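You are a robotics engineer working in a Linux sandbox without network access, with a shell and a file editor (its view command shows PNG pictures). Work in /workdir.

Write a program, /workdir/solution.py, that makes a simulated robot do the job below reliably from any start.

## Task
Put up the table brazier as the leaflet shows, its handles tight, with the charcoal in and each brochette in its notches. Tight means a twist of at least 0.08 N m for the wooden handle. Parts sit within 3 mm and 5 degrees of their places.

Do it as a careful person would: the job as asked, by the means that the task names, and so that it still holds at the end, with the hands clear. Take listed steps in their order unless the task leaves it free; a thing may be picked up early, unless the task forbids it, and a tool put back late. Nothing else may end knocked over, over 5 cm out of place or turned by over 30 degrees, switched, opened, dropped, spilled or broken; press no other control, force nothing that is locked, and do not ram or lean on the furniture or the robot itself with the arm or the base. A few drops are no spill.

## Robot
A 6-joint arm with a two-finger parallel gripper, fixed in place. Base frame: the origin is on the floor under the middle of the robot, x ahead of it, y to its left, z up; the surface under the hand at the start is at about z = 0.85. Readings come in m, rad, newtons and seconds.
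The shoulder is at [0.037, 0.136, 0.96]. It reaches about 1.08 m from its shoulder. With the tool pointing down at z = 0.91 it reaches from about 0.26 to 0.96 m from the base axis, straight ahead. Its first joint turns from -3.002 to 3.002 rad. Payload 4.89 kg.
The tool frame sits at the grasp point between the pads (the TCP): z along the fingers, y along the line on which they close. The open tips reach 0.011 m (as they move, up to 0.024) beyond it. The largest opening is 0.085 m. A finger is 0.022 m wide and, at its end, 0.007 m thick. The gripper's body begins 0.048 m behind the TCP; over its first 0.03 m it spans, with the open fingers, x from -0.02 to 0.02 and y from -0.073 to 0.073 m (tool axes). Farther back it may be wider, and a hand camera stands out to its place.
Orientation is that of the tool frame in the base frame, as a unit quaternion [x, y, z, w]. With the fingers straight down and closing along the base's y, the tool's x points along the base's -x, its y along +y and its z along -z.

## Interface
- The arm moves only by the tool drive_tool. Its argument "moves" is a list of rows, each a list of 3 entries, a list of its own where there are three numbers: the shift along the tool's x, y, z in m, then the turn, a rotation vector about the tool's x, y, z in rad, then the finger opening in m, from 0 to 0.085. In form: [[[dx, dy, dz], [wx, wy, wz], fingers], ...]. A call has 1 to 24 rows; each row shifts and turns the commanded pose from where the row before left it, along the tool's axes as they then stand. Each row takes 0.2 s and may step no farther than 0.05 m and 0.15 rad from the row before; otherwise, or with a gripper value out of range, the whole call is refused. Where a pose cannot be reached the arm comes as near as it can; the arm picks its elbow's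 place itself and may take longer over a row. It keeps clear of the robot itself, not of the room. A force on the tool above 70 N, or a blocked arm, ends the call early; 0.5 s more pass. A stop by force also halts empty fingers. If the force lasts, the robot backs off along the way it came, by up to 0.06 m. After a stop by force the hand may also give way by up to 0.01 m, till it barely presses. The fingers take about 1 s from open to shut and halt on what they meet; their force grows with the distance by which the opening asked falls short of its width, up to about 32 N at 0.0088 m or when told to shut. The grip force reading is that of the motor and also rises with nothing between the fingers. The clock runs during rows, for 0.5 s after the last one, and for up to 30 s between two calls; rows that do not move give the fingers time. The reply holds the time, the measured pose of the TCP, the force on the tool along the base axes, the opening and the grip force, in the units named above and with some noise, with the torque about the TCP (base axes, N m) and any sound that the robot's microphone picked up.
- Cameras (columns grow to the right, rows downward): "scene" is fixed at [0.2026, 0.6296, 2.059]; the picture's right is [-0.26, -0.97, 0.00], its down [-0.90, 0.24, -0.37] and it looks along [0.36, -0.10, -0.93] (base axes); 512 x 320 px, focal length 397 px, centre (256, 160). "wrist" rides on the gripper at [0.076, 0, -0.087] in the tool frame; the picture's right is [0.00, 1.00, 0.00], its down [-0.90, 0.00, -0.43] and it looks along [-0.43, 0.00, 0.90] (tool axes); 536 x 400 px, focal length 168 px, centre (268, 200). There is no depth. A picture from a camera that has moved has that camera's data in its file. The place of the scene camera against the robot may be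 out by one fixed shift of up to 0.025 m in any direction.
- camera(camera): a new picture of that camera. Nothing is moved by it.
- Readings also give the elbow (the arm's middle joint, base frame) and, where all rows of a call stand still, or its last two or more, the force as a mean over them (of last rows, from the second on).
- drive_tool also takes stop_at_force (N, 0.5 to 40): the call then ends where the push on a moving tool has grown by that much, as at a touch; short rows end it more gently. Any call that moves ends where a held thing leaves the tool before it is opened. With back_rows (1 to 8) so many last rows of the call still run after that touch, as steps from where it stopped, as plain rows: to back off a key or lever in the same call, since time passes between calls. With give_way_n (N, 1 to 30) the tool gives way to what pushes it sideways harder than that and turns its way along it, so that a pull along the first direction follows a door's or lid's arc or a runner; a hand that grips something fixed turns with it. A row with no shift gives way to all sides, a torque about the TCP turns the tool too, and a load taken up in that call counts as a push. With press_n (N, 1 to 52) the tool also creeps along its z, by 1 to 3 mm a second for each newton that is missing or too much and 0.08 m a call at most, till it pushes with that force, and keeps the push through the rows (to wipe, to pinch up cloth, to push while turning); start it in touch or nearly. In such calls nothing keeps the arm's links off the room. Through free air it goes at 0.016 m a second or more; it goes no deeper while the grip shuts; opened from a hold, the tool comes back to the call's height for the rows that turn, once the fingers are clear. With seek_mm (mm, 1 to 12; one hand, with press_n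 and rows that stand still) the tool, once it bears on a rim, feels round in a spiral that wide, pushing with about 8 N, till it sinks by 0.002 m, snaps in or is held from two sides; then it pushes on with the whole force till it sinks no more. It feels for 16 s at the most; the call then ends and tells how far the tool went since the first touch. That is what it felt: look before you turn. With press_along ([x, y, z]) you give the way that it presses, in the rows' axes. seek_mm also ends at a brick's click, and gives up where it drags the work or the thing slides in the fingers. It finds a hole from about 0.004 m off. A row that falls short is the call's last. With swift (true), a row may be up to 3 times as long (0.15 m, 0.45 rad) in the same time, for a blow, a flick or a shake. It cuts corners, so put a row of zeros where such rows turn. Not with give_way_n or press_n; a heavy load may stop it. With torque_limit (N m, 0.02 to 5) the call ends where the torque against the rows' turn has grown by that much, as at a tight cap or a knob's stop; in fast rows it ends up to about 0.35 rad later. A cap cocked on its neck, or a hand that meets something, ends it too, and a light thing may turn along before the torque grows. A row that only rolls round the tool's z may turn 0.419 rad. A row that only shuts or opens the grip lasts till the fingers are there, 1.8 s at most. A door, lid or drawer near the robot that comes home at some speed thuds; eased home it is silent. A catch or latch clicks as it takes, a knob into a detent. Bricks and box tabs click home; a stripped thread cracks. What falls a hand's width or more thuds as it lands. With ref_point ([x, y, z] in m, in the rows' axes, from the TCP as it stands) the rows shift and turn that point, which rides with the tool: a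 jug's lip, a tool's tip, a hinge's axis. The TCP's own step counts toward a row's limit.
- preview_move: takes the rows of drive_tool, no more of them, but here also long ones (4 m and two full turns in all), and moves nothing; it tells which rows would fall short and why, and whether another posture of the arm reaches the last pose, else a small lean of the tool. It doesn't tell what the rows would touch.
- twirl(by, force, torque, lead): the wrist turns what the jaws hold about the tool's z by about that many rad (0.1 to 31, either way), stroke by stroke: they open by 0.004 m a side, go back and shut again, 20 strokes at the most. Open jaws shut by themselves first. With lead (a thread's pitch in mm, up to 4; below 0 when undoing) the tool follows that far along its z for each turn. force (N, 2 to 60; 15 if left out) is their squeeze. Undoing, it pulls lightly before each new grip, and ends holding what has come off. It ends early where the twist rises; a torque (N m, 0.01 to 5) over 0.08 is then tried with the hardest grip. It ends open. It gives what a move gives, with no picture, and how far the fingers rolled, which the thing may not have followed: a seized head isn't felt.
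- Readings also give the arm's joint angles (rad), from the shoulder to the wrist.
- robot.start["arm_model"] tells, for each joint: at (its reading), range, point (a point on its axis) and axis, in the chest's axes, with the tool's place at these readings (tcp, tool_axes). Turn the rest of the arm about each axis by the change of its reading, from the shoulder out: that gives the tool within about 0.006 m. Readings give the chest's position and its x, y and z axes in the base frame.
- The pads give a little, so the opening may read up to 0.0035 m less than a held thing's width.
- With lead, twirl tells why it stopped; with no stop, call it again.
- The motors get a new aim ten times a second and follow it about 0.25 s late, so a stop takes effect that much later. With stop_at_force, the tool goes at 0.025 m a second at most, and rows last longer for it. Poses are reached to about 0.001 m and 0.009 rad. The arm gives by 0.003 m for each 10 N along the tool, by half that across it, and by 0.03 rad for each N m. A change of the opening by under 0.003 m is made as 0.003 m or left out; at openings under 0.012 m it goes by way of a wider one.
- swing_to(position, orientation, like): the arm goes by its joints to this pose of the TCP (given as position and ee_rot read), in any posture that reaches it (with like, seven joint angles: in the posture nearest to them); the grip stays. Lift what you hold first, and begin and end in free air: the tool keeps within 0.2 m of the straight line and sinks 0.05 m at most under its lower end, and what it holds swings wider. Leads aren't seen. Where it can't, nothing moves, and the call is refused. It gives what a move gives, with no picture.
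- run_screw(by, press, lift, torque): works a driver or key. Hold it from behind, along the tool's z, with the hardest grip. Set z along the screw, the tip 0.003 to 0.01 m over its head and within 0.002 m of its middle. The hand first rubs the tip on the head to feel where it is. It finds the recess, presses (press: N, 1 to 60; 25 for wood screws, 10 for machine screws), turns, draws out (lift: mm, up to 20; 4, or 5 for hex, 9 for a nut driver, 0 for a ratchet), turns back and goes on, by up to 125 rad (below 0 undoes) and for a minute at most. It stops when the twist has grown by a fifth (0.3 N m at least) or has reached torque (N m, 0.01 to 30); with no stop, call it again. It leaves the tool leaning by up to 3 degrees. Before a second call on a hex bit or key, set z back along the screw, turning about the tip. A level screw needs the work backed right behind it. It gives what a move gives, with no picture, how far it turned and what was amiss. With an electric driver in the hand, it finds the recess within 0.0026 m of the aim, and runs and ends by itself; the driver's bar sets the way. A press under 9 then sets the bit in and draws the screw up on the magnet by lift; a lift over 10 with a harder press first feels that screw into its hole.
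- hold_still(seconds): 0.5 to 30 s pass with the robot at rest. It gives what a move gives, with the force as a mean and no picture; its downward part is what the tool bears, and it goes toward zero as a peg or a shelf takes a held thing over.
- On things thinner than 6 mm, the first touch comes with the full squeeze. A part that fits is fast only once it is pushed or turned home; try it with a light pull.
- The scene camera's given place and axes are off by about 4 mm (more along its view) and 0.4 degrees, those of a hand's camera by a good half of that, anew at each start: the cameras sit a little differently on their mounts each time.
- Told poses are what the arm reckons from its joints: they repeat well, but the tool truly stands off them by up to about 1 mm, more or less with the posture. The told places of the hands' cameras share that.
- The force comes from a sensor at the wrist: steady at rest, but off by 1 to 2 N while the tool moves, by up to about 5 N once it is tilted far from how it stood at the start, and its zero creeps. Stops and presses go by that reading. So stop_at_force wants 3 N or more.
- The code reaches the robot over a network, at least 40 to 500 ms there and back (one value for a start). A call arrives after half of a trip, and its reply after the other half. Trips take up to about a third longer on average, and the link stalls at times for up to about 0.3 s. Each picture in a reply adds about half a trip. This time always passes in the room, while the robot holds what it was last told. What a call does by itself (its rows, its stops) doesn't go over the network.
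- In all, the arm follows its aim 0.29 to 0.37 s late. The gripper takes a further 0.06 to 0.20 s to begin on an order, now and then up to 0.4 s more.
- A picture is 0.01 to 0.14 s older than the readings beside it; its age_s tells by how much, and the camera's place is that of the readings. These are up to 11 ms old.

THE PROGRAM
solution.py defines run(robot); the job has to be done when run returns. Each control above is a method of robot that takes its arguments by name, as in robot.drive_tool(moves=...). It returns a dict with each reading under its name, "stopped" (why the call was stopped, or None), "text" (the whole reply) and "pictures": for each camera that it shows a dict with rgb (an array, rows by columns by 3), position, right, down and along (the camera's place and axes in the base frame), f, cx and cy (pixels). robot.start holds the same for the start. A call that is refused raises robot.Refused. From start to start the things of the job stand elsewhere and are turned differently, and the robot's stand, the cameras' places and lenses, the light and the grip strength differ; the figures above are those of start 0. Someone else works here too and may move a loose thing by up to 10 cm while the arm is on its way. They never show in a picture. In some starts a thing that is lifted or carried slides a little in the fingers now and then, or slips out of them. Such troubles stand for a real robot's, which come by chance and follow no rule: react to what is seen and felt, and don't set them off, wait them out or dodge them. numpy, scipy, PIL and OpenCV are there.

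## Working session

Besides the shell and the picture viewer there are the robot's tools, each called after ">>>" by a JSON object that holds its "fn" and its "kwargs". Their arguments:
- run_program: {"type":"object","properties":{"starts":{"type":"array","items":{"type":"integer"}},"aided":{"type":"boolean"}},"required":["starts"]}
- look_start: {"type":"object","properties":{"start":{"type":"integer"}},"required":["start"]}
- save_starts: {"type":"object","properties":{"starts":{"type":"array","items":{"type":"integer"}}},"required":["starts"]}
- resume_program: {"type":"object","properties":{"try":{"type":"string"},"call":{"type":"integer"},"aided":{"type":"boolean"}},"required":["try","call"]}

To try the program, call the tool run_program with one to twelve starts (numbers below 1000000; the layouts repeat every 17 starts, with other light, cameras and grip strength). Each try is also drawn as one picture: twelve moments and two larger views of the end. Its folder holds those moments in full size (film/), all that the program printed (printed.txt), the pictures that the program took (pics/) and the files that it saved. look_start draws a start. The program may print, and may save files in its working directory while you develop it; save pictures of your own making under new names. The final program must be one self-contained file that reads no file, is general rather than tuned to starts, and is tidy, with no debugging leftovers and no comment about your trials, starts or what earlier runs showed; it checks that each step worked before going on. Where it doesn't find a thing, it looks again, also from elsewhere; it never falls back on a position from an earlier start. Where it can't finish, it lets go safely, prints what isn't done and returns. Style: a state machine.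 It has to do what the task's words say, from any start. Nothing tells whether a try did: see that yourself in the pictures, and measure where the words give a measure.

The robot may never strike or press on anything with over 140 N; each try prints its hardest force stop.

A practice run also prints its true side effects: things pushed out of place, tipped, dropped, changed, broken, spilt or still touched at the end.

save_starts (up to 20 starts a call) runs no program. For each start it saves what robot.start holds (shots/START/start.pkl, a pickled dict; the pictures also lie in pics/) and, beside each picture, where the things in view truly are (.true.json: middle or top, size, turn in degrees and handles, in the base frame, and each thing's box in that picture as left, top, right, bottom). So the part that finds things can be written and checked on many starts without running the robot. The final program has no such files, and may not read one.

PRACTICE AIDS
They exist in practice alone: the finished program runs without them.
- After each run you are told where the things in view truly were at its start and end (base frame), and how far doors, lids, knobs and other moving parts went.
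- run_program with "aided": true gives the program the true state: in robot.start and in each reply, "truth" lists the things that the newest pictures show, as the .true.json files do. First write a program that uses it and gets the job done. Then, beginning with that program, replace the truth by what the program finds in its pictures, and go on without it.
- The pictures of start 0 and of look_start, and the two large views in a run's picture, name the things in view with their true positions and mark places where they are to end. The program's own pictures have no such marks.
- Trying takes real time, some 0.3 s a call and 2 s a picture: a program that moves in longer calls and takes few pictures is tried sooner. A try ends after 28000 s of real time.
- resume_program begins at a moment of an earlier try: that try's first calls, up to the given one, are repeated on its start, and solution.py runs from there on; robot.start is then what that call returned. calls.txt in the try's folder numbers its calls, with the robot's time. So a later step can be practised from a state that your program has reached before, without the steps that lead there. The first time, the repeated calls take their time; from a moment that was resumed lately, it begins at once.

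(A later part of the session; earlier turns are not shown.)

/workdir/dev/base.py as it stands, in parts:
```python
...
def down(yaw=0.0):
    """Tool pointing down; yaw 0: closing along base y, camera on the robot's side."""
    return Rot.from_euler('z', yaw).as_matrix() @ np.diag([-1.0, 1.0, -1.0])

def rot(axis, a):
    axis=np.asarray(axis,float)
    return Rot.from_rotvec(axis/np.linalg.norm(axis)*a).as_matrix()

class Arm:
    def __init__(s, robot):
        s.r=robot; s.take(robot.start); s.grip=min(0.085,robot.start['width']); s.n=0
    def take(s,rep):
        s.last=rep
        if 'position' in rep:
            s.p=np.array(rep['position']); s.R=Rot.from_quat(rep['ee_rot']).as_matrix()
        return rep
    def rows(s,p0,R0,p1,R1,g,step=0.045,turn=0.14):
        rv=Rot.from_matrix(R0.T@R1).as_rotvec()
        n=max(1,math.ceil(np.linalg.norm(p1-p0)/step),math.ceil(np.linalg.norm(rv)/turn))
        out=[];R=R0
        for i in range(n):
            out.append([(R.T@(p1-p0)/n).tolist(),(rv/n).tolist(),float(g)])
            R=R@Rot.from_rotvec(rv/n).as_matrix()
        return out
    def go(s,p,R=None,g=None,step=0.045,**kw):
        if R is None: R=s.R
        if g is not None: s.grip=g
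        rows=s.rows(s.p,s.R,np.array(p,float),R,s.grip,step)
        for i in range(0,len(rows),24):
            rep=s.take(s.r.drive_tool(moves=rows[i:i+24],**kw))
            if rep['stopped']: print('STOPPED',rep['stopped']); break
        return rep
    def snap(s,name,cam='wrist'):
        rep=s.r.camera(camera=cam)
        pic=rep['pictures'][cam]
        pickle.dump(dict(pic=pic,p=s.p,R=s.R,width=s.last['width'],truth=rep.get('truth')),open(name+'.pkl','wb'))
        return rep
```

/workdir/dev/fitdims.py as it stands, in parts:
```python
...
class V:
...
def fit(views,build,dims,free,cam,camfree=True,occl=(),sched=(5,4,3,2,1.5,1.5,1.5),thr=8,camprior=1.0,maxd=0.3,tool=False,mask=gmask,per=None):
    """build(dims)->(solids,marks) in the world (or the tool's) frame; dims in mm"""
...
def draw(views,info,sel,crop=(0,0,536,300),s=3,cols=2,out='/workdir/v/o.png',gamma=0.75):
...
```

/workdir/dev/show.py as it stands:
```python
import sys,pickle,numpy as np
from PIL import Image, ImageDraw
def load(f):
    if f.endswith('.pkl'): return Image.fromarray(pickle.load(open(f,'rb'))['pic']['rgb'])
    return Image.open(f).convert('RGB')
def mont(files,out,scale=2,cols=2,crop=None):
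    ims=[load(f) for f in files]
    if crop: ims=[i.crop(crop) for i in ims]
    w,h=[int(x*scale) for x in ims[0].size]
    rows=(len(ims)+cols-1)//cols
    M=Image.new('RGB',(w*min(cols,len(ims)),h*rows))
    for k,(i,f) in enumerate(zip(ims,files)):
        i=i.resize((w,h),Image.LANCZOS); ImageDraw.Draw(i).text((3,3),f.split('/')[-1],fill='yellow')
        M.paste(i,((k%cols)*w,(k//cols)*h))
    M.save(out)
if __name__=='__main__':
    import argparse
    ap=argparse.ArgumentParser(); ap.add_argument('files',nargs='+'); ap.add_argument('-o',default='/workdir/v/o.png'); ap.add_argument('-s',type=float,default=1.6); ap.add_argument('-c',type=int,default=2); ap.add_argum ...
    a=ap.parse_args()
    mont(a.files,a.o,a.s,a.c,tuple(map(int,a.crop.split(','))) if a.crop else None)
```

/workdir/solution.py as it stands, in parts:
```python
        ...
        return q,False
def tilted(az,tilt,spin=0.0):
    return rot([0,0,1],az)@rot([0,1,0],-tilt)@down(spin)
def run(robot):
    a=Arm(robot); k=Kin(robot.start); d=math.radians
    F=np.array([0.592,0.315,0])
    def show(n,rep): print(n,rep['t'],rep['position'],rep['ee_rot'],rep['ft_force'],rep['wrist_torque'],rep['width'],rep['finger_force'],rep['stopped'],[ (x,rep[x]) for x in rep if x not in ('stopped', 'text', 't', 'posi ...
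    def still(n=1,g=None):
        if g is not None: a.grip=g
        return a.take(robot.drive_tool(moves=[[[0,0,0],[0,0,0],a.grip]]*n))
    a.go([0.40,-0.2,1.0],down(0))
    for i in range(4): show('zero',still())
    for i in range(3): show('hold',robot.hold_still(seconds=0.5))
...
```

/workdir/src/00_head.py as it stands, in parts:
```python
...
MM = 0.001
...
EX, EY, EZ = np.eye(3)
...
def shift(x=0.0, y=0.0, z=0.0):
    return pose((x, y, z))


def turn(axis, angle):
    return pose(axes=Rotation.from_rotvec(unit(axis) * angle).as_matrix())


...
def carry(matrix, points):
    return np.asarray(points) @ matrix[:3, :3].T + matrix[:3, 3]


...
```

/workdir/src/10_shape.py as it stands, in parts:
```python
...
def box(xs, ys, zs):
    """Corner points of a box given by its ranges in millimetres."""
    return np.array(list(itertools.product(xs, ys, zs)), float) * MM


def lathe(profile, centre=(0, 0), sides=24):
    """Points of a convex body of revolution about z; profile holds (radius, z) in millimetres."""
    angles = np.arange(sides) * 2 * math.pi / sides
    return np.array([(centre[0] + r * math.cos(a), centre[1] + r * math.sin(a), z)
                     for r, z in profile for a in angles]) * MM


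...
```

```bash
cd /workdir/runs/005_start14; head -36 printed.txt | cut -c1-130;  python3 ../../dev/show.py A1.pkl A2.pkl W00.pkl W30.pkl H1.pkl H3.pkl Q1.pkl W85.pkl W55.pkl --crop 118,60,418,330 -s 2 -c 3
```

```text
zero 2.9 [0.4001, -0.1999, 1.0001] [-0.001, 1.0, 0.0, 0.0] [0.0, 0.4, 0.4] [-0.05, 0.0, 0.0] 0.0851 0.0 None [('mean force', [0.01
zero 4.1 [0.4001, -0.1999, 1.0001] [-0.001, 1.0, 0.0, 0.0] [0.0, -0.1, 0.2] [0.03, 0.0, -0.01] 0.0851 0.0 None [('mean force', [0.
zero 5.2 [0.4001, -0.1999, 1.0001] [-0.001, 1.0, 0.0, 0.0] [0.0, 0.2, 0.4] [-0.01, -0.01, 0.01] 0.0851 0.0 None [('mean force', [0
zero 6.3 [0.4001, -0.1999, 1.0001] [-0.001, 1.0, 0.0, 0.0] [0.1, 0.1, 0.4] [0.0, 0.01, 0.0] 0.0851 0.1 None [('mean force', [0.07,
hold 7.6 [0.4001, -0.1999, 1.0001] [-0.001, 1.0, 0.0, 0.0] [0.0, 0.1, 0.4] [-0.01, 0.0, 0.01] 0.0851 0.2 None [('mean force', [0.0
hold 8.9 [0.4001, -0.1999, 1.0001] [-0.001, 1.0, 0.0, 0.0] [0.1, 0.5, 0.4] [-0.06, 0.01, 0.0] 0.0851 0.0 None [('mean force', [0.0
hold 10.2 [0.4001, -0.1999, 1.0001] [-0.001, 1.0, 0.0, 0.0] [-0.2, 0.5, 0.3] [-0.06, -0.03, -0.01] 0.0851 0.1 None [('mean force',
[ 0.3244 -0.1995  1.0881] [-0.0025  1.     -0.0013] [ 4.313e-01 -2.000e-04 -9.022e-01]
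[ 0.3244 -0.1995  1.0881] [-0.0025  1.     -0.0013] [ 4.313e-01 -1.000e-04 -9.022e-01]
[ 0.3244 -0.1995  1.0881] [-0.0025  1.     -0.0013] [ 4.312e-01 -1.000e-04 -9.022e-01]
x+0.3mm 12.6 [0.4001, -0.1999, 1.0001] [-0.001, 1.0, 0.0, 0.0] [-0.1, 0.2, 0.5] [-0.03, -0.01, -0.01] 0.0851 0.2 None []
x+0.3mm 13.8 [0.4008, -0.2003, 1.0] [-0.001, 1.0, 0.0, 0.0] [-0.1, 0.7, 0.2] [-0.1, -0.03, -0.01] 0.0851 0.1 None []
x+0.3mm 14.9 [0.4008, -0.2003, 1.0] [-0.001, 1.0, 0.0, 0.0] [-0.3, 0.3, 0.4] [-0.03, -0.04, 0.0] 0.0851 0.0 None []
x+0.3mm 16.0 [0.4008, -0.2003, 1.0] [-0.001, 1.0, 0.0, 0.0] [-0.2, 0.7, 0.1] [-0.1, -0.02, 0.0] 0.0851 0.0 None []
x+0.3mm 17.1 [0.4008, -0.2002, 1.0] [-0.001, 1.0, 0.0, 0.0] [-0.3, 0.7, 0.0] [-0.1, -0.04, 0.0] 0.0851 0.0 None []
x+0.3mm 18.2 [0.4019, -0.2009, 1.0] [-0.001, 1.0, 0.0, 0.0] [-0.1, 0.3, 0.2] [-0.05, -0.02, 0.0] 0.0851 0.1 None []
y+-10mm 19.4 [0.4018, -0.1901, 0.9998] [-0.001, 1.0, -0.001, 0.0] [-0.2, -0.3, 0.3] [0.05, -0.04, 0.0] 0.0851 0.0 None []
y+-10mm 20.5 [0.4019, -0.2, 1.0003] [-0.001, 1.0, 0.0, 0.0] [0.5, 0.3, -0.3] [-0.04, 0.06, 0.02] 0.0851 0.1 None []
y+-10mm 21.6 [0.4015, -0.1901, 1.0003] [-0.001, 1.0, -0.001, 0.0] [0.0, -0.1, 0.0] [0.01, -0.01, 0.0] 0.0851 0.1 None []
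y+-10mm 22.8 [0.4021, -0.2002, 1.0001] [-0.001, 1.0, 0.0, 0.0] [0.3, 0.5, -0.7] [-0.05, 0.04, 0.0] 0.0851 0.1 None []
y+-10mm 23.9 [0.4013, -0.1903, 1.0001] [-0.001, 1.0, -0.001, 0.0] [0.3, -0.3, -0.1] [0.06, 0.03, 0.0] 0.0851 0.1 None []
y+-10mm 25.0 [0.4019, -0.2001, 1.0004] [-0.001, 1.0, 0.0, 0.0] [-0.2, -0.1, 0.1] [0.01, -0.03, 0.0] 0.0851 0.0 None []
z+-10mm 26.1 [0.4017, -0.2, 0.9896] [-0.001, 1.0, 0.0, 0.0] [0.1, 0.2, 0.7] [-0.03, 0.01, 0.0] 0.0851 0.1 None []
z+-10mm 27.3 [0.4019, -0.1999, 1.0007] [-0.001, 1.0, -0.001, 0.0] [0.4, 0.1, -0.3] [0.0, 0.06, -0.02] 0.0851 0.0 None []
z+-10mm 28.4 [0.4016, -0.2, 0.9895] [-0.001, 1.0, 0.0, 0.0] [0.0, 0.3, 0.6] [-0.04, 0.01, 0.01] 0.0851 0.0 None []
z+-10mm 29.5 [0.4019, -0.2001, 1.0002] [-0.001, 1.0, -0.001, 0.0] [0.0, 0.2, -0.8] [-0.04, 0.0, 0.0] 0.0851 0.1 None []
rz 0.003 30.6 [0.4019, -0.2001, 0.9999] [-0.001, 1.0, 0.0, 0.0] [0.1, 0.5, -0.6] [-0.07, 0.02, 0.0] 0.0851 0.0 None []
rz 0.003 31.8 [0.4019, -0.2001, 1.0] [0.004, 1.0, 0.0, 0.0] [0.1, 0.0, -0.8] [-0.01, 0.02, 0.0] 0.0851 0.1 None []
rz 0.003 32.9 [0.4019, -0.2001, 1.0] [0.004, 1.0, 0.0, 0.0] [-0.4, 0.7, -0.9] [-0.09, -0.07, 0.0] 0.0851 0.0 None []
rz 0.003 34.0 [0.4019, -0.2001, 1.0] [0.004, 1.0, 0.0, 0.0] [-0.2, 0.2, -0.4] [-0.02, -0.02, -0.01] 0.0851 0.0 None []
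w 40.8 [0.3297, 0.5504, 0.9106] [0.0, 1.0, 0.0, 0.0] [-0.1, -0.2, -0.2] [0.04, -0.02, 0.01] 0.0851 0.0 None [('mean force', [-0.09
w 42.7 [0.3297, 0.5504, 0.9106] [0.0, 1.0, 0.0, 0.0] [0.1, -0.4, 0.2] [0.07, 0.01, 0.01] 0.0704 0.0 None [('mean force', [-0.02, -
w 44.7 [0.3297, 0.5504, 0.9106] [0.0, 1.0, 0.0, 0.0] [0.1, -0.4, -0.2] [0.07, 0.01, 0.01] 0.0553 0.2 None [('mean force', [0.04, -
w 46.7 [0.3297, 0.5504, 0.9106] [0.0, 1.0, 0.0, 0.0] [0.1, -0.2, 0.2] [0.03, 0.01, 0.0] 0.0403 0.1 None [('mean force', [0.04, -0.
w 48.4 [0.3297, 0.5504, 0.9106] [0.0, 1.0, 0.0, 0.0] [0.4, -0.5, 0.0] [0.06, 0.06, 0.01] 0.0304 0.1 None [('mean force', [0.06, -0
w 50.2 [0.3297, 0.5504, 0.9106] [0.0, 1.0, 0.0, 0.0] [-0.2, -0.4, 0.1] [0.06, -0.02, 0.0] 0.0203 0.1 None [('mean force', [0.04, -
```

View /workdir/v/o.png

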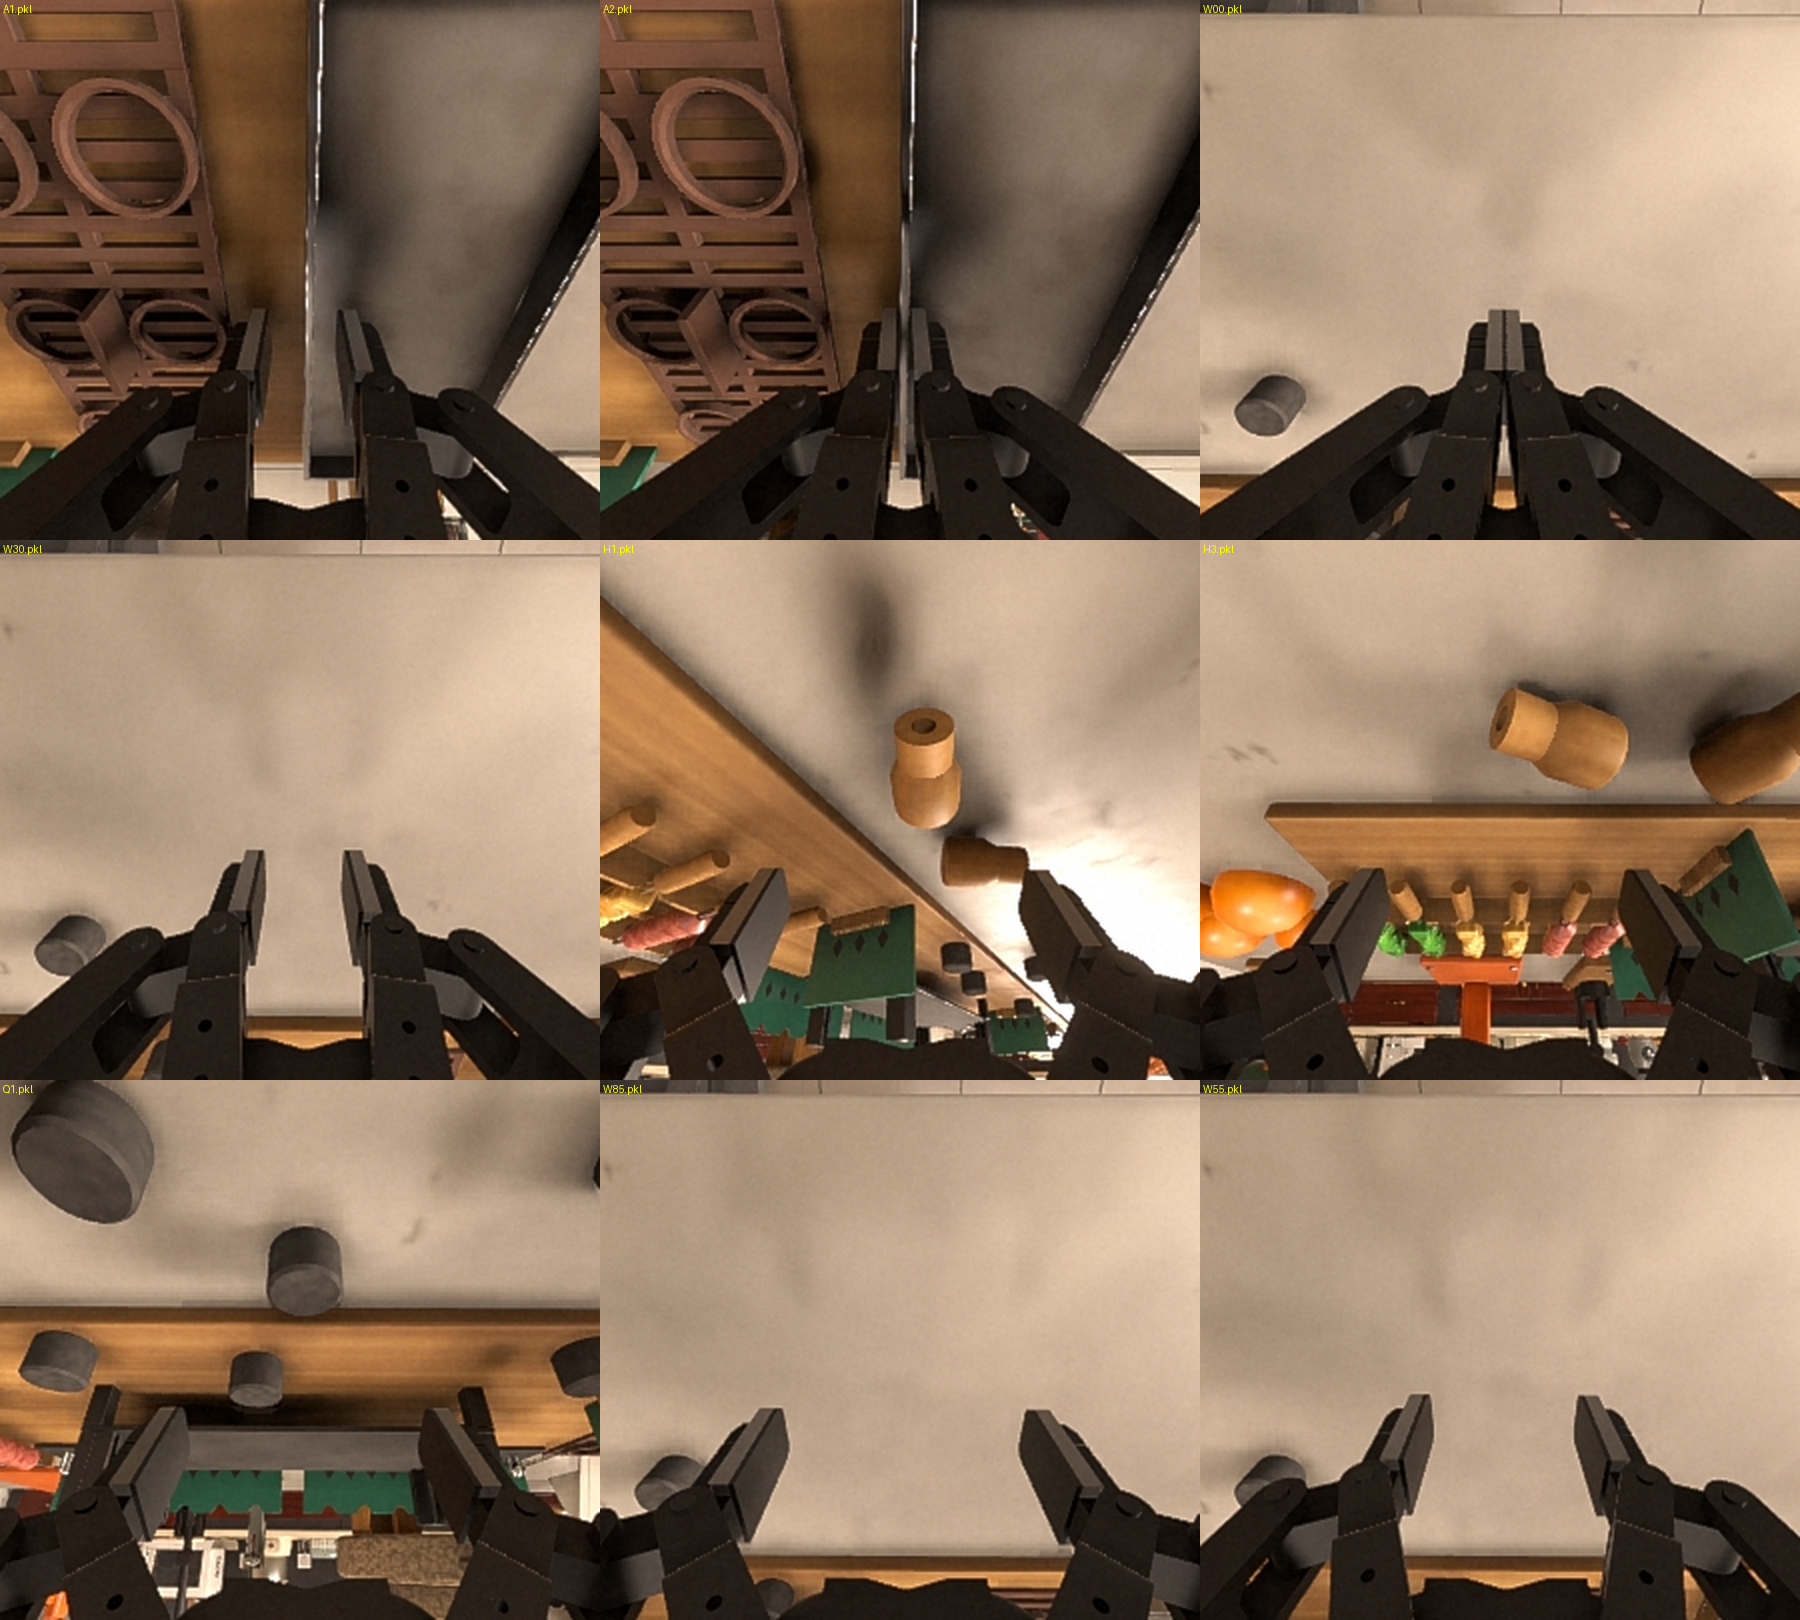

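```bash
cd /workdir && python3 - <<'E'
import re
s=open('dev/base.py').read()
s=s.replace("s.r=robot; s.take(robot.start);","s.r=robot; s.take(robot.start); s.cp,s.cR=s.p,s.R;")
s=s.replace("if R is None: R=s.R","if R is None: R=s.cR")
s=s.replace("rows=s.rows(s.p,s.R,np.array(p,float),R,s.grip,step)","rows=s.rows(s.cp,s.cR,np.array(p,float),R,s.grip,step); s.cp,s.cR=np.array(p,float),R")
s=s.replace("if rep['stopped']: print('STOPPED',rep['stopped']); break","if rep['stopped']: print('STOPPED',rep['stopped'][:70]); s.cp,s.cR=s.p,s.R; break")
s+='''
def tilted(az,tilt,spin=0.0):
    return rot([0,0,1],az)@rot([0,1,0],-tilt)@down(spin)
d=math.radians
def show(n,rep,name=None):
    tr=[(t['centre'],t['yaw'],t['tilt']) for t in rep.get('truth',[]) if name and name in t['name']]
    print(n,rep['position'],rep.get('mean force',rep['ft_force']),rep['wrist_torque'],rep['width'],rep['finger_force'],tr,[ (x,rep[x]) for x in rep if x not in ('mean force','stopped', 'text', 't', 'position', 'ee_rot', 'ft_force', 'wrist_torque', 'width', 'finger_force', 'joint angles', 'elbow', "joints allow a turn about the tool's z of", 'chest position', 'chest axes', 'truth', 'pictures') and not x.startswith('stopped')])
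def still(a,n=1,g=None):
    if g is not None: a.grip=g
    return a.take(a.r.drive_tool(moves=[[[0,0,0],[0,0,0],a.grip]]*n))
'''
open('dev/base.py','w').write(s)
E
cat > dev/e4.py <<'E'
def run(robot):
    a=Arm(robot)
    a.go([0.5,0.6,1.0],down(0),0.02)
    R=down(0)
    tip=np.array([0.565,0.73-0.0415,0.866])
    p=tip-R[:,2]*0.024
    a.go(p+[0,0,0.04],R); show('pre',a.go(p+[0,0,0.005],R),'pan'); show('touch',a.go(p-[0,0,0.01],R,step=0.002,stop_at_force=4),'pan')
    p=a.p+[0,0,0.0012]; a.go(p,R); show('rest',still(a,4),'pan')
    show('close',still(a,1,0.0),'pan'); show('close',still(a,3),'pan')
    for h in (0.003,0.006,0.01,0.015,0.02,0.03,0.04,0.06):
        r=a.go(p+[0,0,h],R,step=0.004); show(h,still(a,4),'pan')
        if h in (0.01,0.03): a.snap('A%d'%(h*1000))
        if r['stopped']: break
    robot.camera(camera='scene')
E
cat dev/base.py dev/kin.py dev/e4.py > solution.py
```

```text
(no output)
```

>>> {"fn": "run_program", "kwargs": {"starts": [14], "aided": true}}

```text
start 14: the program ran to its end; ended at 42 s after 27 calls; force stops 0; side effects: majmar pan is still touched; picture: runs/006_start14/film.png
truly, at the start (base frame, m): brazier frame middle [0.592, 0.315, 0.898], turned -90.0 degrees; ash pan middle [0.592, 0.73, 0.87], turned 0.0 degrees; fire grate middle [0.592, 0.615, 0.873], turned 0.0 degrees; charcoal briquette middle [0.492, 0.465, 0.872], turned -90.0 degrees; charcoal briquette middle [0.399, 0.422, 0.86], turned -154.0 degrees; charcoal briquette middle [0.44, 0.324, 0.86], turned -163.0 degrees; charcoal briquette middle [0.397, 0.267, 0.86], turned 138.0 degrees; charcoal briquette middle [0.507, 0.299, 0.872], turned -100.0 degrees; charcoal briquette middle [0.489, 0.206, 0.872], turned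 -163.0 degrees; end plate middle [0.524, 0.522, 0.892], turned 0.0 degrees; notched side middle [0.693, 0.435, 0.892], turned -90.0 degrees; end plate middle [0.524, 0.106, 0.892], turned 0.0 degrees; notched side middle [0.693, 0.195, 0.892], turned -90.0 degrees; kefta brochette middle [0.615, 0.063, 0.878], turned -90.0 degrees; chicken brochette middle [0.616, -0.015, 0.878], turned -90.0 degrees; pepper brochette middle [0.616, -0.093, 0.878], turned -90.0 degrees
truly, at the end (base frame, m): brazier frame middle [0.592, 0.315, 0.898], turned -90.0 degrees; ash pan middle [0.592, 0.729, 0.929], turned 0.0 degrees; fire grate middle [0.592, 0.615, 0.873], turned 0.0 degrees; charcoal briquette middle [0.492, 0.465, 0.872], turned -90.0 degrees; charcoal briquette middle [0.399, 0.422, 0.86], turned -154.0 degrees; charcoal briquette middle [0.44, 0.324, 0.86], turned -163.0 degrees; charcoal briquette middle [0.397, 0.267, 0.86], turned 138.0 degrees; charcoal briquette middle [0.507, 0.299, 0.872], turned -100.0 degrees; end plate middle [0.524, 0.522, 0.892], turned 0.0 degrees; notched side middle [0.693, 0.435, 0.892], turned -90.0 degrees; end plate middle [0.524, 0.106, 0.892], turned 0.0 degrees; notched side middle [0.693, 0.195, 0.892], turned -90.0 degrees; kefta brochette middle [0.615, 0.063, 0.878], turned -90.0 degrees; chicken brochette middle [0.616, -0.015, 0.878], turned -90.0 degrees; pepper brochette middle [0.616, -0.093, 0.878], turned -90.0 degrees; pepper brochette middle [0.616, -0.132, 0.878], turned -90.0 degrees
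pre [0.5666, 0.6883, 0.8947] [-0.1, 0.2, 0.7] [-0.02, -0.01, 0.01] 0.02 0.0 [([0.592, 0.73, 0.87], 0.0, 0)] []
STOPPED stopped in row 6: the force on the tool changed by as much as was aske
touch [0.5663, 0.688, 0.889] [-0.1, 0.2, 1.1] [-0.03, -0.05, 0.02] 0.02 0.1 [([0.592, 0.73, 0.87], 0.0, 0)] []
rest [0.5663, 0.6882, 0.8902] [-0.23, 0.13, 0.47] [-0.01, -0.05, 0.02] 0.02 0.0 [([0.592, 0.73, 0.87], 0.0, 0)] []
close [0.5663, 0.6882, 0.8902] [-0.21, 0.18, 0.65] [-0.09, 0.16, 0.0] 0.0029 39.2 [([0.592, 0.729, 0.87], 0.0, 0)] []
close [0.5662, 0.6882, 0.8903] [-0.3, -0.02, 0.59] [-0.01, -0.12, -0.02] 0.0029 39.3 [([0.592, 0.729, 0.87], 0.0, 0)] []
0.003 [0.5661, 0.688, 0.8927] [-0.4, -0.14, -2.6] [-0.05, -0.03, 0.0] 0.0029 39.2 [([0.592, 0.729, 0.872], 0.0, 1)] []
0.006 [0.5664, 0.688, 0.8951] [-0.31, 0.01, -2.75] [-0.1, -0.01, 0.0] 0.0029 39.7 [([0.592, 0.729, 0.874], 0.0, 1)] []
0.01 [0.5668, 0.6886, 0.8994] [-0.25, -0.04, -2.43] [-0.09, 0.0, -0.01] 0.0029 39.0 [([0.592, 0.73, 0.879], 0.0, 1)] []
0.015 [0.5667, 0.6888, 0.9049] [0.17, 0.0, -2.33] [-0.09, 0.04, -0.01] 0.0029 39.5 [([0.592, 0.73, 0.884], 0.0, 1)] []
0.02 [0.5664, 0.6883, 0.9103] [0.03, 0.07, -2.15] [-0.09, 0.04, -0.02] 0.0029 39.4 [([0.592, 0.729, 0.89], 0.0, 1)] []
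0.03 [0.566, 0.688, 0.92] [-0.12, 0.32, -2.17] [-0.09, 0.04, -0.01] 0.0029 39.8 [([0.592, 0.729, 0.899], 0.0, 1)] []
0.04 [0.5665, 0.6882, 0.9297] [0.31, -0.25, -2.51] [-0.04, 0.12, -0.01] 0.0029 39.3 [([0.592, 0.729, 0.909], 0.0, 1)] []
0.06 [0.5663, 0.6879, 0.95] [-0.05, -0.22, -2.26] [-0.07, 0.05, 0.0] 0.0029 39.5 [([0.592, 0.729, 0.929], 0.0, 1)] []
```

```bash
cd /workdir; cat runs/006*/printed.txt | cut -c1-200
```

```text
pre [0.5666, 0.6883, 0.8947] [-0.1, 0.2, 0.7] [-0.02, -0.01, 0.01] 0.02 0.0 [([0.592, 0.73, 0.87], 0.0, 0)] []
STOPPED stopped in row 6: the force on the tool changed by as much as was aske
touch [0.5663, 0.688, 0.889] [-0.1, 0.2, 1.1] [-0.03, -0.05, 0.02] 0.02 0.1 [([0.592, 0.73, 0.87], 0.0, 0)] []
rest [0.5663, 0.6882, 0.8902] [-0.23, 0.13, 0.47] [-0.01, -0.05, 0.02] 0.02 0.0 [([0.592, 0.73, 0.87], 0.0, 0)] []
close [0.5663, 0.6882, 0.8902] [-0.21, 0.18, 0.65] [-0.09, 0.16, 0.0] 0.0029 39.2 [([0.592, 0.729, 0.87], 0.0, 0)] []
close [0.5662, 0.6882, 0.8903] [-0.3, -0.02, 0.59] [-0.01, -0.12, -0.02] 0.0029 39.3 [([0.592, 0.729, 0.87], 0.0, 0)] []
0.003 [0.5661, 0.688, 0.8927] [-0.4, -0.14, -2.6] [-0.05, -0.03, 0.0] 0.0029 39.2 [([0.592, 0.729, 0.872], 0.0, 1)] []
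0.006 [0.5664, 0.688, 0.8951] [-0.31, 0.01, -2.75] [-0.1, -0.01, 0.0] 0.0029 39.7 [([0.592, 0.729, 0.874], 0.0, 1)] []
0.01 [0.5668, 0.6886, 0.8994] [-0.25, -0.04, -2.43] [-0.09, 0.0, -0.01] 0.0029 39.0 [([0.592, 0.73, 0.879], 0.0, 1)] []
0.015 [0.5667, 0.6888, 0.9049] [0.17, 0.0, -2.33] [-0.09, 0.04, -0.01] 0.0029 39.5 [([0.592, 0.73, 0.884], 0.0, 1)] []
0.02 [0.5664, 0.6883, 0.9103] [0.03, 0.07, -2.15] [-0.09, 0.04, -0.02] 0.0029 39.4 [([0.592, 0.729, 0.89], 0.0, 1)] []
0.03 [0.566, 0.688, 0.92] [-0.12, 0.32, -2.17] [-0.09, 0.04, -0.01] 0.0029 39.8 [([0.592, 0.729, 0.899], 0.0, 1)] []
0.04 [0.5665, 0.6882, 0.9297] [0.31, -0.25, -2.51] [-0.04, 0.12, -0.01] 0.0029 39.3 [([0.592, 0.729, 0.909], 0.0, 1)] []
0.06 [0.5663, 0.6879, 0.95] [-0.05, -0.22, -2.26] [-0.07, 0.05, 0.0] 0.0029 39.5 [([0.592, 0.729, 0.929], 0.0, 1)] []
```

```bash
cd /workdir && cat > dev/e5.py <<'E'
def run(robot):
    a=Arm(robot)
    a.go([0.5,0.6,1.0],down(0),0.02)
    def pan(): 
        t=[t for t in a.last['truth'] if 'pan' in t['name']][0]; return np.array(t['centre']),d(t['yaw'])
    def trial(name,local,R,back=0.001,step=0.01):
        a.snap('x'); still(a); c,yaw=pan(); Z=rot([0,0,1],yaw); R=Z@R
        tip=c+Z@np.array(local); tip[2]=0.865+0.011*abs(R[2,0])
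        p=tip-R[:,2]*0.024
        a.go(p+[0,0,0.05],R,0.02); a.go(p+[0,0,0.004],R); a.go(p-[0,0,0.01],R,step=0.002,stop_at_force=4)
        print(name,'touch',np.round(a.p-p,4))
        p=a.p+[0,0,back]; a.go(p,R); still(a,1,0.0); show('  close',still(a,2),'pan')
        for h in (0.01,0.04):
            r=a.go(p+[0,0,h],R,step=step); show('  %g'%h,still(a,3),'pan')
            if r['stopped']: break
        else:
            a.go(p+[-0.05,-0.05,0.05],R,step=0.03); a.go(p+[0,0,0.04],R,step=0.03);  show('  moved',still(a,3),'pan')
            a.go(p+[0,0,0.001],R,step=0.01)
        still(a,1,0.02); a.go(p+[0,0,0.06],R)
    for t in (10,25,40):
        trial('long %d'%t,[0,-0.041,0],rot([0,1,0],-d(t))@down(0))
    trial('long 10 shallow',[0,-0.041,0],rot([0,1,0],-d(10))@down(0),back=0.003)
    trial('long 25 off 40',[-0.04,-0.041,0],rot([0,1,0],-d(25))@down(0))
    a.go([0.5,0.6,1.0],down(d(90)),0.02)
    trial('short 0',[-0.1035,0,0],down(d(90)))
E
cat dev/base.py dev/kin.py dev/e5.py > solution.py
```

```text
(no output)
```

>>> {"fn": "run_program", "kwargs": {"starts": [14], "aided": true}}

```text
start 14: the program ran to its end; ended at 164 s after 110 calls; force stops 0; side effects: none; picture: runs/007_start14/film.png
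truly, at the start (base frame, m): brazier frame middle [0.592, 0.315, 0.898], turned -90.0 degrees; ash pan middle [0.592, 0.73, 0.87], turned 0.0 degrees; fire grate middle [0.592, 0.615, 0.873], turned 0.0 degrees; charcoal briquette middle [0.492, 0.465, 0.872], turned -90.0 degrees; charcoal briquette middle [0.399, 0.422, 0.86], turned -154.0 degrees; charcoal briquette middle [0.44, 0.324, 0.86], turned -163.0 degrees; charcoal briquette middle [0.397, 0.267, 0.86], turned 138.0 degrees; charcoal briquette middle [0.507, 0.299, 0.872], turned -100.0 degrees; charcoal briquette middle [0.489, 0.206, 0.872], turned -163.0 degrees; end plate middle [0.524, 0.522, 0.892], turned 0.0 degrees; notched side middle [0.693, 0.435, 0.892], turned -90.0 degrees; end plate middle [0.524, 0.106, 0.892], turned 0.0 degrees; notched side middle [0.693, 0.195, 0.892], turned -90.0 degrees; kefta brochette middle [0.615, 0.063, 0.878], turned -90.0 degrees; chicken brochette middle [0.616, -0.015, 0.878], turned -90.0 degrees; pepper brochette middle [0.616, -0.093, 0.878], turned -90.0 degrees
truly, at the end (base frame, m): brazier frame middle [0.592, 0.315, 0.898], turned -90.0 degrees; ash pan middle [0.593, 0.73, 0.87], turned -1.0 degrees; fire grate middle [0.592, 0.615, 0.873], turned 0.0 degrees; charcoal briquette middle [0.492, 0.465, 0.872], turned -90.0 degrees; charcoal briquette middle [0.399, 0.422, 0.86], turned -154.0 degrees; charcoal briquette middle [0.44, 0.324, 0.86], turned -163.0 degrees; charcoal briquette middle [0.397, 0.267, 0.86], turned 138.0 degrees; end plate middle [0.524, 0.522, 0.892], turned 0.0 degrees; notched side middle [0.693, 0.435, 0.892], turned -90.0 degrees; end plate middle [0.524, 0.106, 0.892], turned 0.0 degrees; notched side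 middle [0.693, 0.195, 0.892], turned -90.0 degrees; kefta brochette middle [0.615, 0.063, 0.878], turned -90.0 degrees; chicken brochette middle [0.616, -0.015, 0.878], turned -90.0 degrees; pepper brochette middle [0.616, -0.093, 0.878], turned -90.0 degrees; pepper brochette middle [0.616, -0.132, 0.878], turned -90.0 degrees; chicken brochette middle [0.616, -0.054, 0.878], turned -90.0 degrees
.96, -1.83] [0.05, -0.12, 0.06] 0.0029 39.7 [([0.592, 0.73, 0.909], 0.0, 1)] []
STOPPED stopped in row 5: the force on the tool changed by as much as was aske
long 40 touch [ 0.0004 -0.0001 -0.0001]
  close [0.5783, 0.6891, 0.8917] [-0.09, -1.6, 0.87] [0.22, -0.13, 0.21] 0.0029 39.0 [([0.593, 0.73, 0.87], 0.0, 0)] []
  0.01 [0.5782, 0.689, 0.901] [-0.15, -1.58, -2.14] [0.1, -0.03, 0.13] 0.0029 39.9 [([0.593, 0.73, 0.879], 0.0, 1)] []
  0.04 [0.5785, 0.6886, 0.9309] [-0.35, -1.69, -1.88] [0.13, 0.01, 0.15] 0.0032 39.7 [([0.594, 0.73, 0.909], 0.0, 1)] []
  moved [0.5778, 0.6888, 0.9308] [-0.17, -1.77, -1.72] [0.11, 0.02, 0.16] 0.0032 39.6 [([0.593, 0.73, 0.909], 0.0, 1)] []
STOPPED stopped in row 5: the force on the tool changed by as much as was aske
long 10 shallow touch [ 0.0006 -0.0001  0.0001]
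  close [0.5894, 0.6889, 0.8937] [0.29, -0.55, 0.52] [0.02, -0.05, 0.01] 0.0029 39.1 [([0.593, 0.73, 0.87], 0.0, 0)] []
  0.01 [0.5895, 0.6886, 0.9035] [-0.05, -0.48, -2.18] [-0.01, 0.0, 0.0] 0.0029 39.9 [([0.593, 0.73, 0.879], 0.0, 1)] []
  0.04 [0.5886, 0.689, 0.9332] [-0.08, -0.65, -2.66] [0.06, -0.04, 0.02] 0.0029 39.5 [([0.592, 0.73, 0.909], 0.0, 1)] []
  moved [0.589, 0.6888, 0.9335] [-0.16, -0.71, -2.02] [0.02, 0.01, 0.02] 0.0029 39.1 [([0.592, 0.73, 0.909], 0.0, 1)] []
STOPPED stopped in row 5: the force on the tool changed by as much as was aske
long 25 off 40 touch [-0.0004 -0.0002  0.0001]
  close [0.5424, 0.6888, 0.8922] [-0.17, -0.99, 0.92] [0.09, 0.32, 0.07] 0.0029 39.5 [([0.593, 0.73, 0.87], 0.0, 0)] []
  0.01 [0.5423, 0.6884, 0.9021] [0.24, -0.9, -2.31] [0.04, 0.1, 0.05] 0.0029 39.0 [([0.593, 0.729, 0.88], 0.0, 1)] []
  0.04 [0.5425, 0.6882, 0.9324] [-0.23, -0.67, -1.85] [0.03, 0.09, 0.04] 0.0029 39.4 [([0.593, 0.729, 0.91], 0.0, 1)] []
  moved [0.5423, 0.6884, 0.9323] [-0.77, -1.54, -2.14] [0.13, -0.01, 0.1] 0.0029 40.0 [([0.593, 0.729, 0.91], -1.0, 1)] []
STOPPED stopped in row 6: the force on the tool changed by as much as was aske
short 0 touch [ 0.0007 -0.0005  0.0002]
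  close [0.4901, 0.73, 0.8902] [-0.07, 0.01, 0.25] [0.0, -0.03, 0.06] 0.0029 39.1 [([0.594, 0.729, 0.87], -1.0, 0)] []
  0.01 [0.4903, 0.7308, 0.8995] [0.34, 0.06, -2.28] [0.0, 0.22, 0.0] 0.0032 39.3 [([0.593, 0.729, 0.877], -1.0, 1)] []
  0.04 [0.4902, 0.7303, 0.9297] [-0.1, 0.21, -2.68] [-0.06, 0.18, 0.0] 0.0032 39.3 [([0.593, 0.729, 0.907], -1.0, 1)] []
  moved [0.4895, 0.7306, 0.9302] [0.29, 0.33, -2.08] [-0.03, 0.22, -0.01] 0.0032 39.5 [([0.593, 0.729, 0.907], -1.0, 2)] []
```

```bash
cd /workdir; head -22 runs/007*/printed.txt | cut -c1-160
```

```text
STOPPED stopped in row 5: the force on the tool changed by as much as was aske
long 10 touch [ 0.0012 -0.0003  0.0002]
  close [0.5889, 0.6889, 0.8918] [-0.25, -0.61, 0.65] [0.11, -0.32, -0.02] 0.0029 38.9 [([0.592, 0.73, 0.87], 0.0, 0)] []
  0.01 [0.589, 0.6885, 0.9012] [-0.15, -0.38, -2.58] [-0.03, -0.02, 0.0] 0.0029 39.3 [([0.592, 0.73, 0.879], 0.0, 1)] []
  0.04 [0.5891, 0.6885, 0.9314] [0.11, -0.17, -2.24] [-0.01, -0.01, 0.0] 0.0029 39.5 [([0.592, 0.73, 0.909], 0.0, 1)] []
  moved [0.589, 0.6884, 0.9315] [0.0, -0.47, -1.66] [-0.05, 0.0, 0.0] 0.0029 39.3 [([0.592, 0.73, 0.909], 0.0, 1)] []
STOPPED stopped in row 5: the force on the tool changed by as much as was aske
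long 25 touch [ 0.     -0.0001 -0.    ]
  close [0.5817, 0.689, 0.8927] [-0.05, -1.19, 0.96] [0.15, -0.09, 0.13] 0.0029 39.0 [([0.592, 0.73, 0.87], 0.0, 0)] []
  0.01 [0.582, 0.6891, 0.9021] [-0.17, -1.09, -2.04] [0.06, 0.01, 0.05] 0.0029 39.6 [([0.592, 0.73, 0.879], 0.0, 1)] []
  0.04 [0.5822, 0.6888, 0.9321] [-0.29, -0.78, -1.88] [0.02, 0.0, 0.04] 0.0029 39.0 [([0.592, 0.73, 0.909], 0.0, 1)] []
  moved [0.5821, 0.6886, 0.9319] [-0.84, -0.96, -1.83] [0.05, -0.12, 0.06] 0.0029 39.7 [([0.592, 0.73, 0.909], 0.0, 1)] []
STOPPED stopped in row 5: the force on the tool changed by as much as was aske
long 40 touch [ 0.0004 -0.0001 -0.0001]
  close [0.5783, 0.6891, 0.8917] [-0.09, -1.6, 0.87] [0.22, -0.13, 0.21] 0.0029 39.0 [([0.593, 0.73, 0.87], 0.0, 0)] []
  0.01 [0.5782, 0.689, 0.901] [-0.15, -1.58, -2.14] [0.1, -0.03, 0.13] 0.0029 39.9 [([0.593, 0.73, 0.879], 0.0, 1)] []
  0.04 [0.5785, 0.6886, 0.9309] [-0.35, -1.69, -1.88] [0.13, 0.01, 0.15] 0.0032 39.7 [([0.594, 0.73, 0.909], 0.0, 1)] []
  moved [0.5778, 0.6888, 0.9308] [-0.17, -1.77, -1.72] [0.11, 0.02, 0.16] 0.0032 39.6 [([0.593, 0.73, 0.909], 0.0, 1)] []
STOPPED stopped in row 5: the force on the tool changed by as much as was aske
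long 10 shallow touch [ 0.0006 -0.0001  0.0001]
  close [0.5894, 0.6889, 0.8937] [0.29, -0.55, 0.52] [0.02, -0.05, 0.01] 0.0029 39.1 [([0.593, 0.73, 0.87], 0.0, 0)] []
  0.01 [0.5895, 0.6886, 0.9035] [-0.05, -0.48, -2.18] [-0.01, 0.0, 0.0] 0.0029 39.9 [([0.593, 0.73, 0.879], 0.0, 1)] []
```

```bash
cd /workdir && cat > dev/g2.py <<'E'
exec(open('/workdir/dev/fitdims.py').read())
d0,cam=pickle.load(open('/workdir/dev/g1.pkl','rb'))
def VV(pats):
    vs=[V(f) for p in pats for f in sorted(glob.glob('/workdir/runs/'+p+'.pkl'))]
    for v in vs: v.told=shift(-0.592,-0.3153,-0.0008)@v.told
    return vs
def place(d,so,ma=()):
    T=shift(d['x']*MM,d['y']*MM,d['z']*MM)@turn(EZ,d.get('yaw',0)*1e-2)@turn(EY,d.get('p',0)*1e-2)@turn(EX,d.get('r',0)*1e-2)
    return [carry(T,s) for s in so],[(carry(T,l),T[:3,:3]@n) for l,n in ma]
def circle(r,z,c): return lathe([(r,z)],c,32)
print('grate')
def grate(d):
    so=[box((-d['L'],d['L']),(-d['W'],d['W']),(0,d['h'])),box((-d['fl'],d['fl']),(-d['ft'],d['ft']),(d['h'],d['fh']))]
    ma=[(circle(r,d['rh'],(i*d['px'],j*d['py'])),EZ) for i in(-1,0,1) for j in(-1,1) for r in (d['ri'],d['ro'])]
    return place(d,so,ma)
vs=VV(['004*/G[0-5]','004*/P[02]','004*/F[0369]'])
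d=dict(x=0,y=300,z=862,yaw=0,L=105,W=42.5,h=4,fl=20,ft=2,fh=22,px=68,py=23.5,ri=15.3,ro=17.8,rh=8)
d,_,i1=fit(vs,grate,d,[k for k in d if k!='z'],cam,False,sched=(2.5,2,2,1.5,1.5,1.2),maxd=0.25)
print('board')
def board(d): return [box((d['x0'],d['x1']),(d['y0'],d['y1']),(d['z0'],d['z1']))],[]
vs=VV(['004*/[GBHFT]*','005*/[HQ]*'])
d=dict(x0=-122,x1=110,y0=-465,y1=465,z0=850,z1=862)
d,_,i1=fit(vs,board,d,list(d),cam,False,sched=(8,6,4,3,2,2),maxd=0.3)
print('end')
def diamonds(xs,d): return [(np.array([(x-d['dw'],s*d['t'],d['dz']),(x,s*d['t'],d['dz']+d['dh']),(x+d['dw'],s*d['t'],d['dz']),(x,s*d['t'],d['dz']-d['dh'])])*MM,s*EY) for x in xs for s in(-1,1)]
def end(d): return place(d,[box((-d['L'],d['L']),(-d['t'],d['t']),(0,d['H']))],diamonds([-d['dp'],0,d['dp']],d))
vs=VV(['004*/[GBHFTP]*'])
for y in (207.5,-208.5):
  d=dict(x=-68,y=y,z=862,yaw=0,r=0,L=44.5,t=1.5,H=60,dw=4.5,dh=8,dz=21,dp=20)
  d,_,i1=fit(vs,end,d,[k for k in d if k!='z'],cam,False,sched=(4,3,2,2,1.5,1.5),maxd=0.22)
print('side')
def side(d):
    so=[box((-d['L'],d['L']),(-d['t'],d['t']),(0,d['nb']))]
    cs=[(k-2.5)*d['np'] for k in range(6)]
    lo=[-d['L']]+[c+d['n0'] for c in cs]; hi=[c-d['n0'] for c in cs]+[d['L']]
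    lo2=[-d['L']]+[c+d['n1'] for c in cs]; hi2=[c-d['n1'] for c in cs]+[d['L']]
    so+=[np.vstack([box((a,b),(-d['t'],d['t']),(d['nb'],)),box((c,e),(-d['t'],d['t']),(d['H'],))]) for a,b,c,e in zip(lo,hi,lo2,hi2)]
    return place(d,so,diamonds([k*d['dp'] for k in range(-4,5)],d))
for y in (120,-120):
  d=dict(x=101,y=y,z=862,yaw=157.08,r=0,L=109.5,t=1.5,H=60,dw=4.5,dh=8,dz=21,dp=21.2,nb=53.5,np=34,n0=2.5,n1=8)
  d,_,i1=fit(vs,side,d,[k for k in d if k not in('z',)],cam,False,sched=(4,3,2,2,1.5,1.5),maxd=0.25)
print('handle')
def handle(d): return place(d,[lathe([(d['rn'],-22),(d['rn'],d['z1'])]),lathe([(d['rn'],d['z1']),(d['rh'],d['z2']),(d['rh2'],d['z3']),(d['rt'],d['z4'])])],[(circle(d['rb'],-22,(0,0)),-EZ)])
vs=VV(['005*/H*','004*/H0'])
d=dict(x=-178,y=-341,z=863,yaw=113,p=157-10,rn=10,z1=-6,rh=14,rh2=14,z2=3,z3=19,rt=12,z4=22,rb=3.5)
d,_,i1=fit(vs,handle,d,['x','y','z','yaw','p'],cam,False,sched=(8,6,5,4,3,2),maxd=0.25)
d,_,i1=fit(vs,handle,d,list(d),cam,False,sched=(3,3,2,2,1.5,1.5,1.5),maxd=0.25)
draw(vs,i1,['H0','H1','H2','H3'],crop=(200,80,340,220),s=3,cols=5)
print('briq')
def briq(d): return place(d,[lathe([(d['r0'],0),(d['R'],d['z1']),(d['R'],d['z2']),(d['r3'],d['H'])])])
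vs=VV(['005*/Q*','004*/T0'])
d=dict(x=-152,y=9,z=850,r0=13.9,R=14,z1=1,z2=19,r3=12,H=21)
d,_,i1=fit(vs,briq,d,[k for k in d if k not in('z','z1')],cam,False,sched=(3,3,2,2,1.5,1.5,1.5),maxd=0.25,thr=3)
E
python3 dev/g2.py
```

```text
grate
rms 0.314 n 8418 cam [-1.13  0.61 -0.76 -3.83 -4.02 -2.67]
{'x': 0.14, 'y': 300.32, 'yaw': 0.04, 'L': 104.79, 'W': 42.55, 'h': 4.1, 'fl': 19.75, 'ft': 2.05, 'fh': 22.0, 'px': 67.91, 'py': 23.52, 'ri': 15.5, 'ro': 18.49, 'rh': 8.45}
board
rms 0.408 n 8297 cam [-1.13  0.61 -0.76 -3.83 -4.02 -2.67]
{'x0': -119.26, 'x1': 108.56, 'y0': -468.39, 'y1': 467.55, 'z0': 851.45, 'z1': 861.05}
end
rms 0.298 n 2261 cam [-1.13  0.61 -0.76 -3.83 -4.02 -2.67]
{'x': -67.9, 'y': 208.12, 'yaw': -0.13, 'r': 3.46, 'L': 44.5, 't': 1.48, 'H': 60.25, 'dw': 4.95, 'dh': 7.85, 'dz': 22.04, 'dp': 20.03}
rms 0.242 n 1718 cam [-1.13  0.61 -0.76 -3.83 -4.02 -2.67]
{'x': -67.93, 'y': -207.97, 'yaw': 0.1, 'r': 3.4, 'L': 44.44, 't': 1.52, 'H': 60.19, 'dw': 5.01, 'dh': 7.83, 'dz': 22.07, 'dp': 20.05}
side
rms 0.327 n 4571 cam [-1.13  0.61 -0.76 -3.83 -4.02 -2.67]
{'x': 100.63, 'y': 120.09, 'yaw': 157.05, 'r': 2.71, 'L': 109.58, 't': 1.48, 'H': 60.38, 'dw': 4.92, 'dh': 7.92, 'dz': 21.68, 'dp': 21.08, 'nb': 53.48, 'np': 34.07, 'n0': 2.75, 'n1': 7.98}
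rms 0.324 n 4596 cam [-1.13  0.61 -0.76 -3.83 -4.02 -2.67]
{'x': 100.42, 'y': -120.03, 'yaw': 156.97, 'r': 2.78, 'L': 109.31, 't': 1.49, 'H': 60.52, 'dw': 4.82, 'dh': 8.02, 'dz': 21.84, 'dp': 20.99, 'nb': 53.56, 'np': 33.96, 'n0': 2.66, 'n1': 7.98}
handle
rms 0.795 n 670 cam [-1.13  0.61 -0.76 -3.83 -4.02 -2.67]
{'x': -179.03, 'y': -342.41, 'z': 859.18, 'yaw': 124.66, 'p': 147.32}
rms 0.443 n 558 cam [-1.13  0.61 -0.76 -3.83 -4.02 -2.67]
{'x': -179.2, 'y': -342.24, 'z': 859.14, 'yaw': 129.38, 'p': 146.81, 'rn': 10.58, 'z1': -5.04, 'rh': 13.86, 'rh2': 13.12, 'z2': 4.59, 'z3': 18.39, 'rt': 13.54, 'z4': 20.11, 'rb': 3.96}
briq
rms 0.315 n 212 cam [-1.13  0.61 -0.76 -3.83 -4.02 -2.67]
{'x': -151.82, 'y': 9.1, 'r0': 12.77, 'R': 14.01, 'z2': 18.07, 'r3': 12.75, 'H': 21.52}
```

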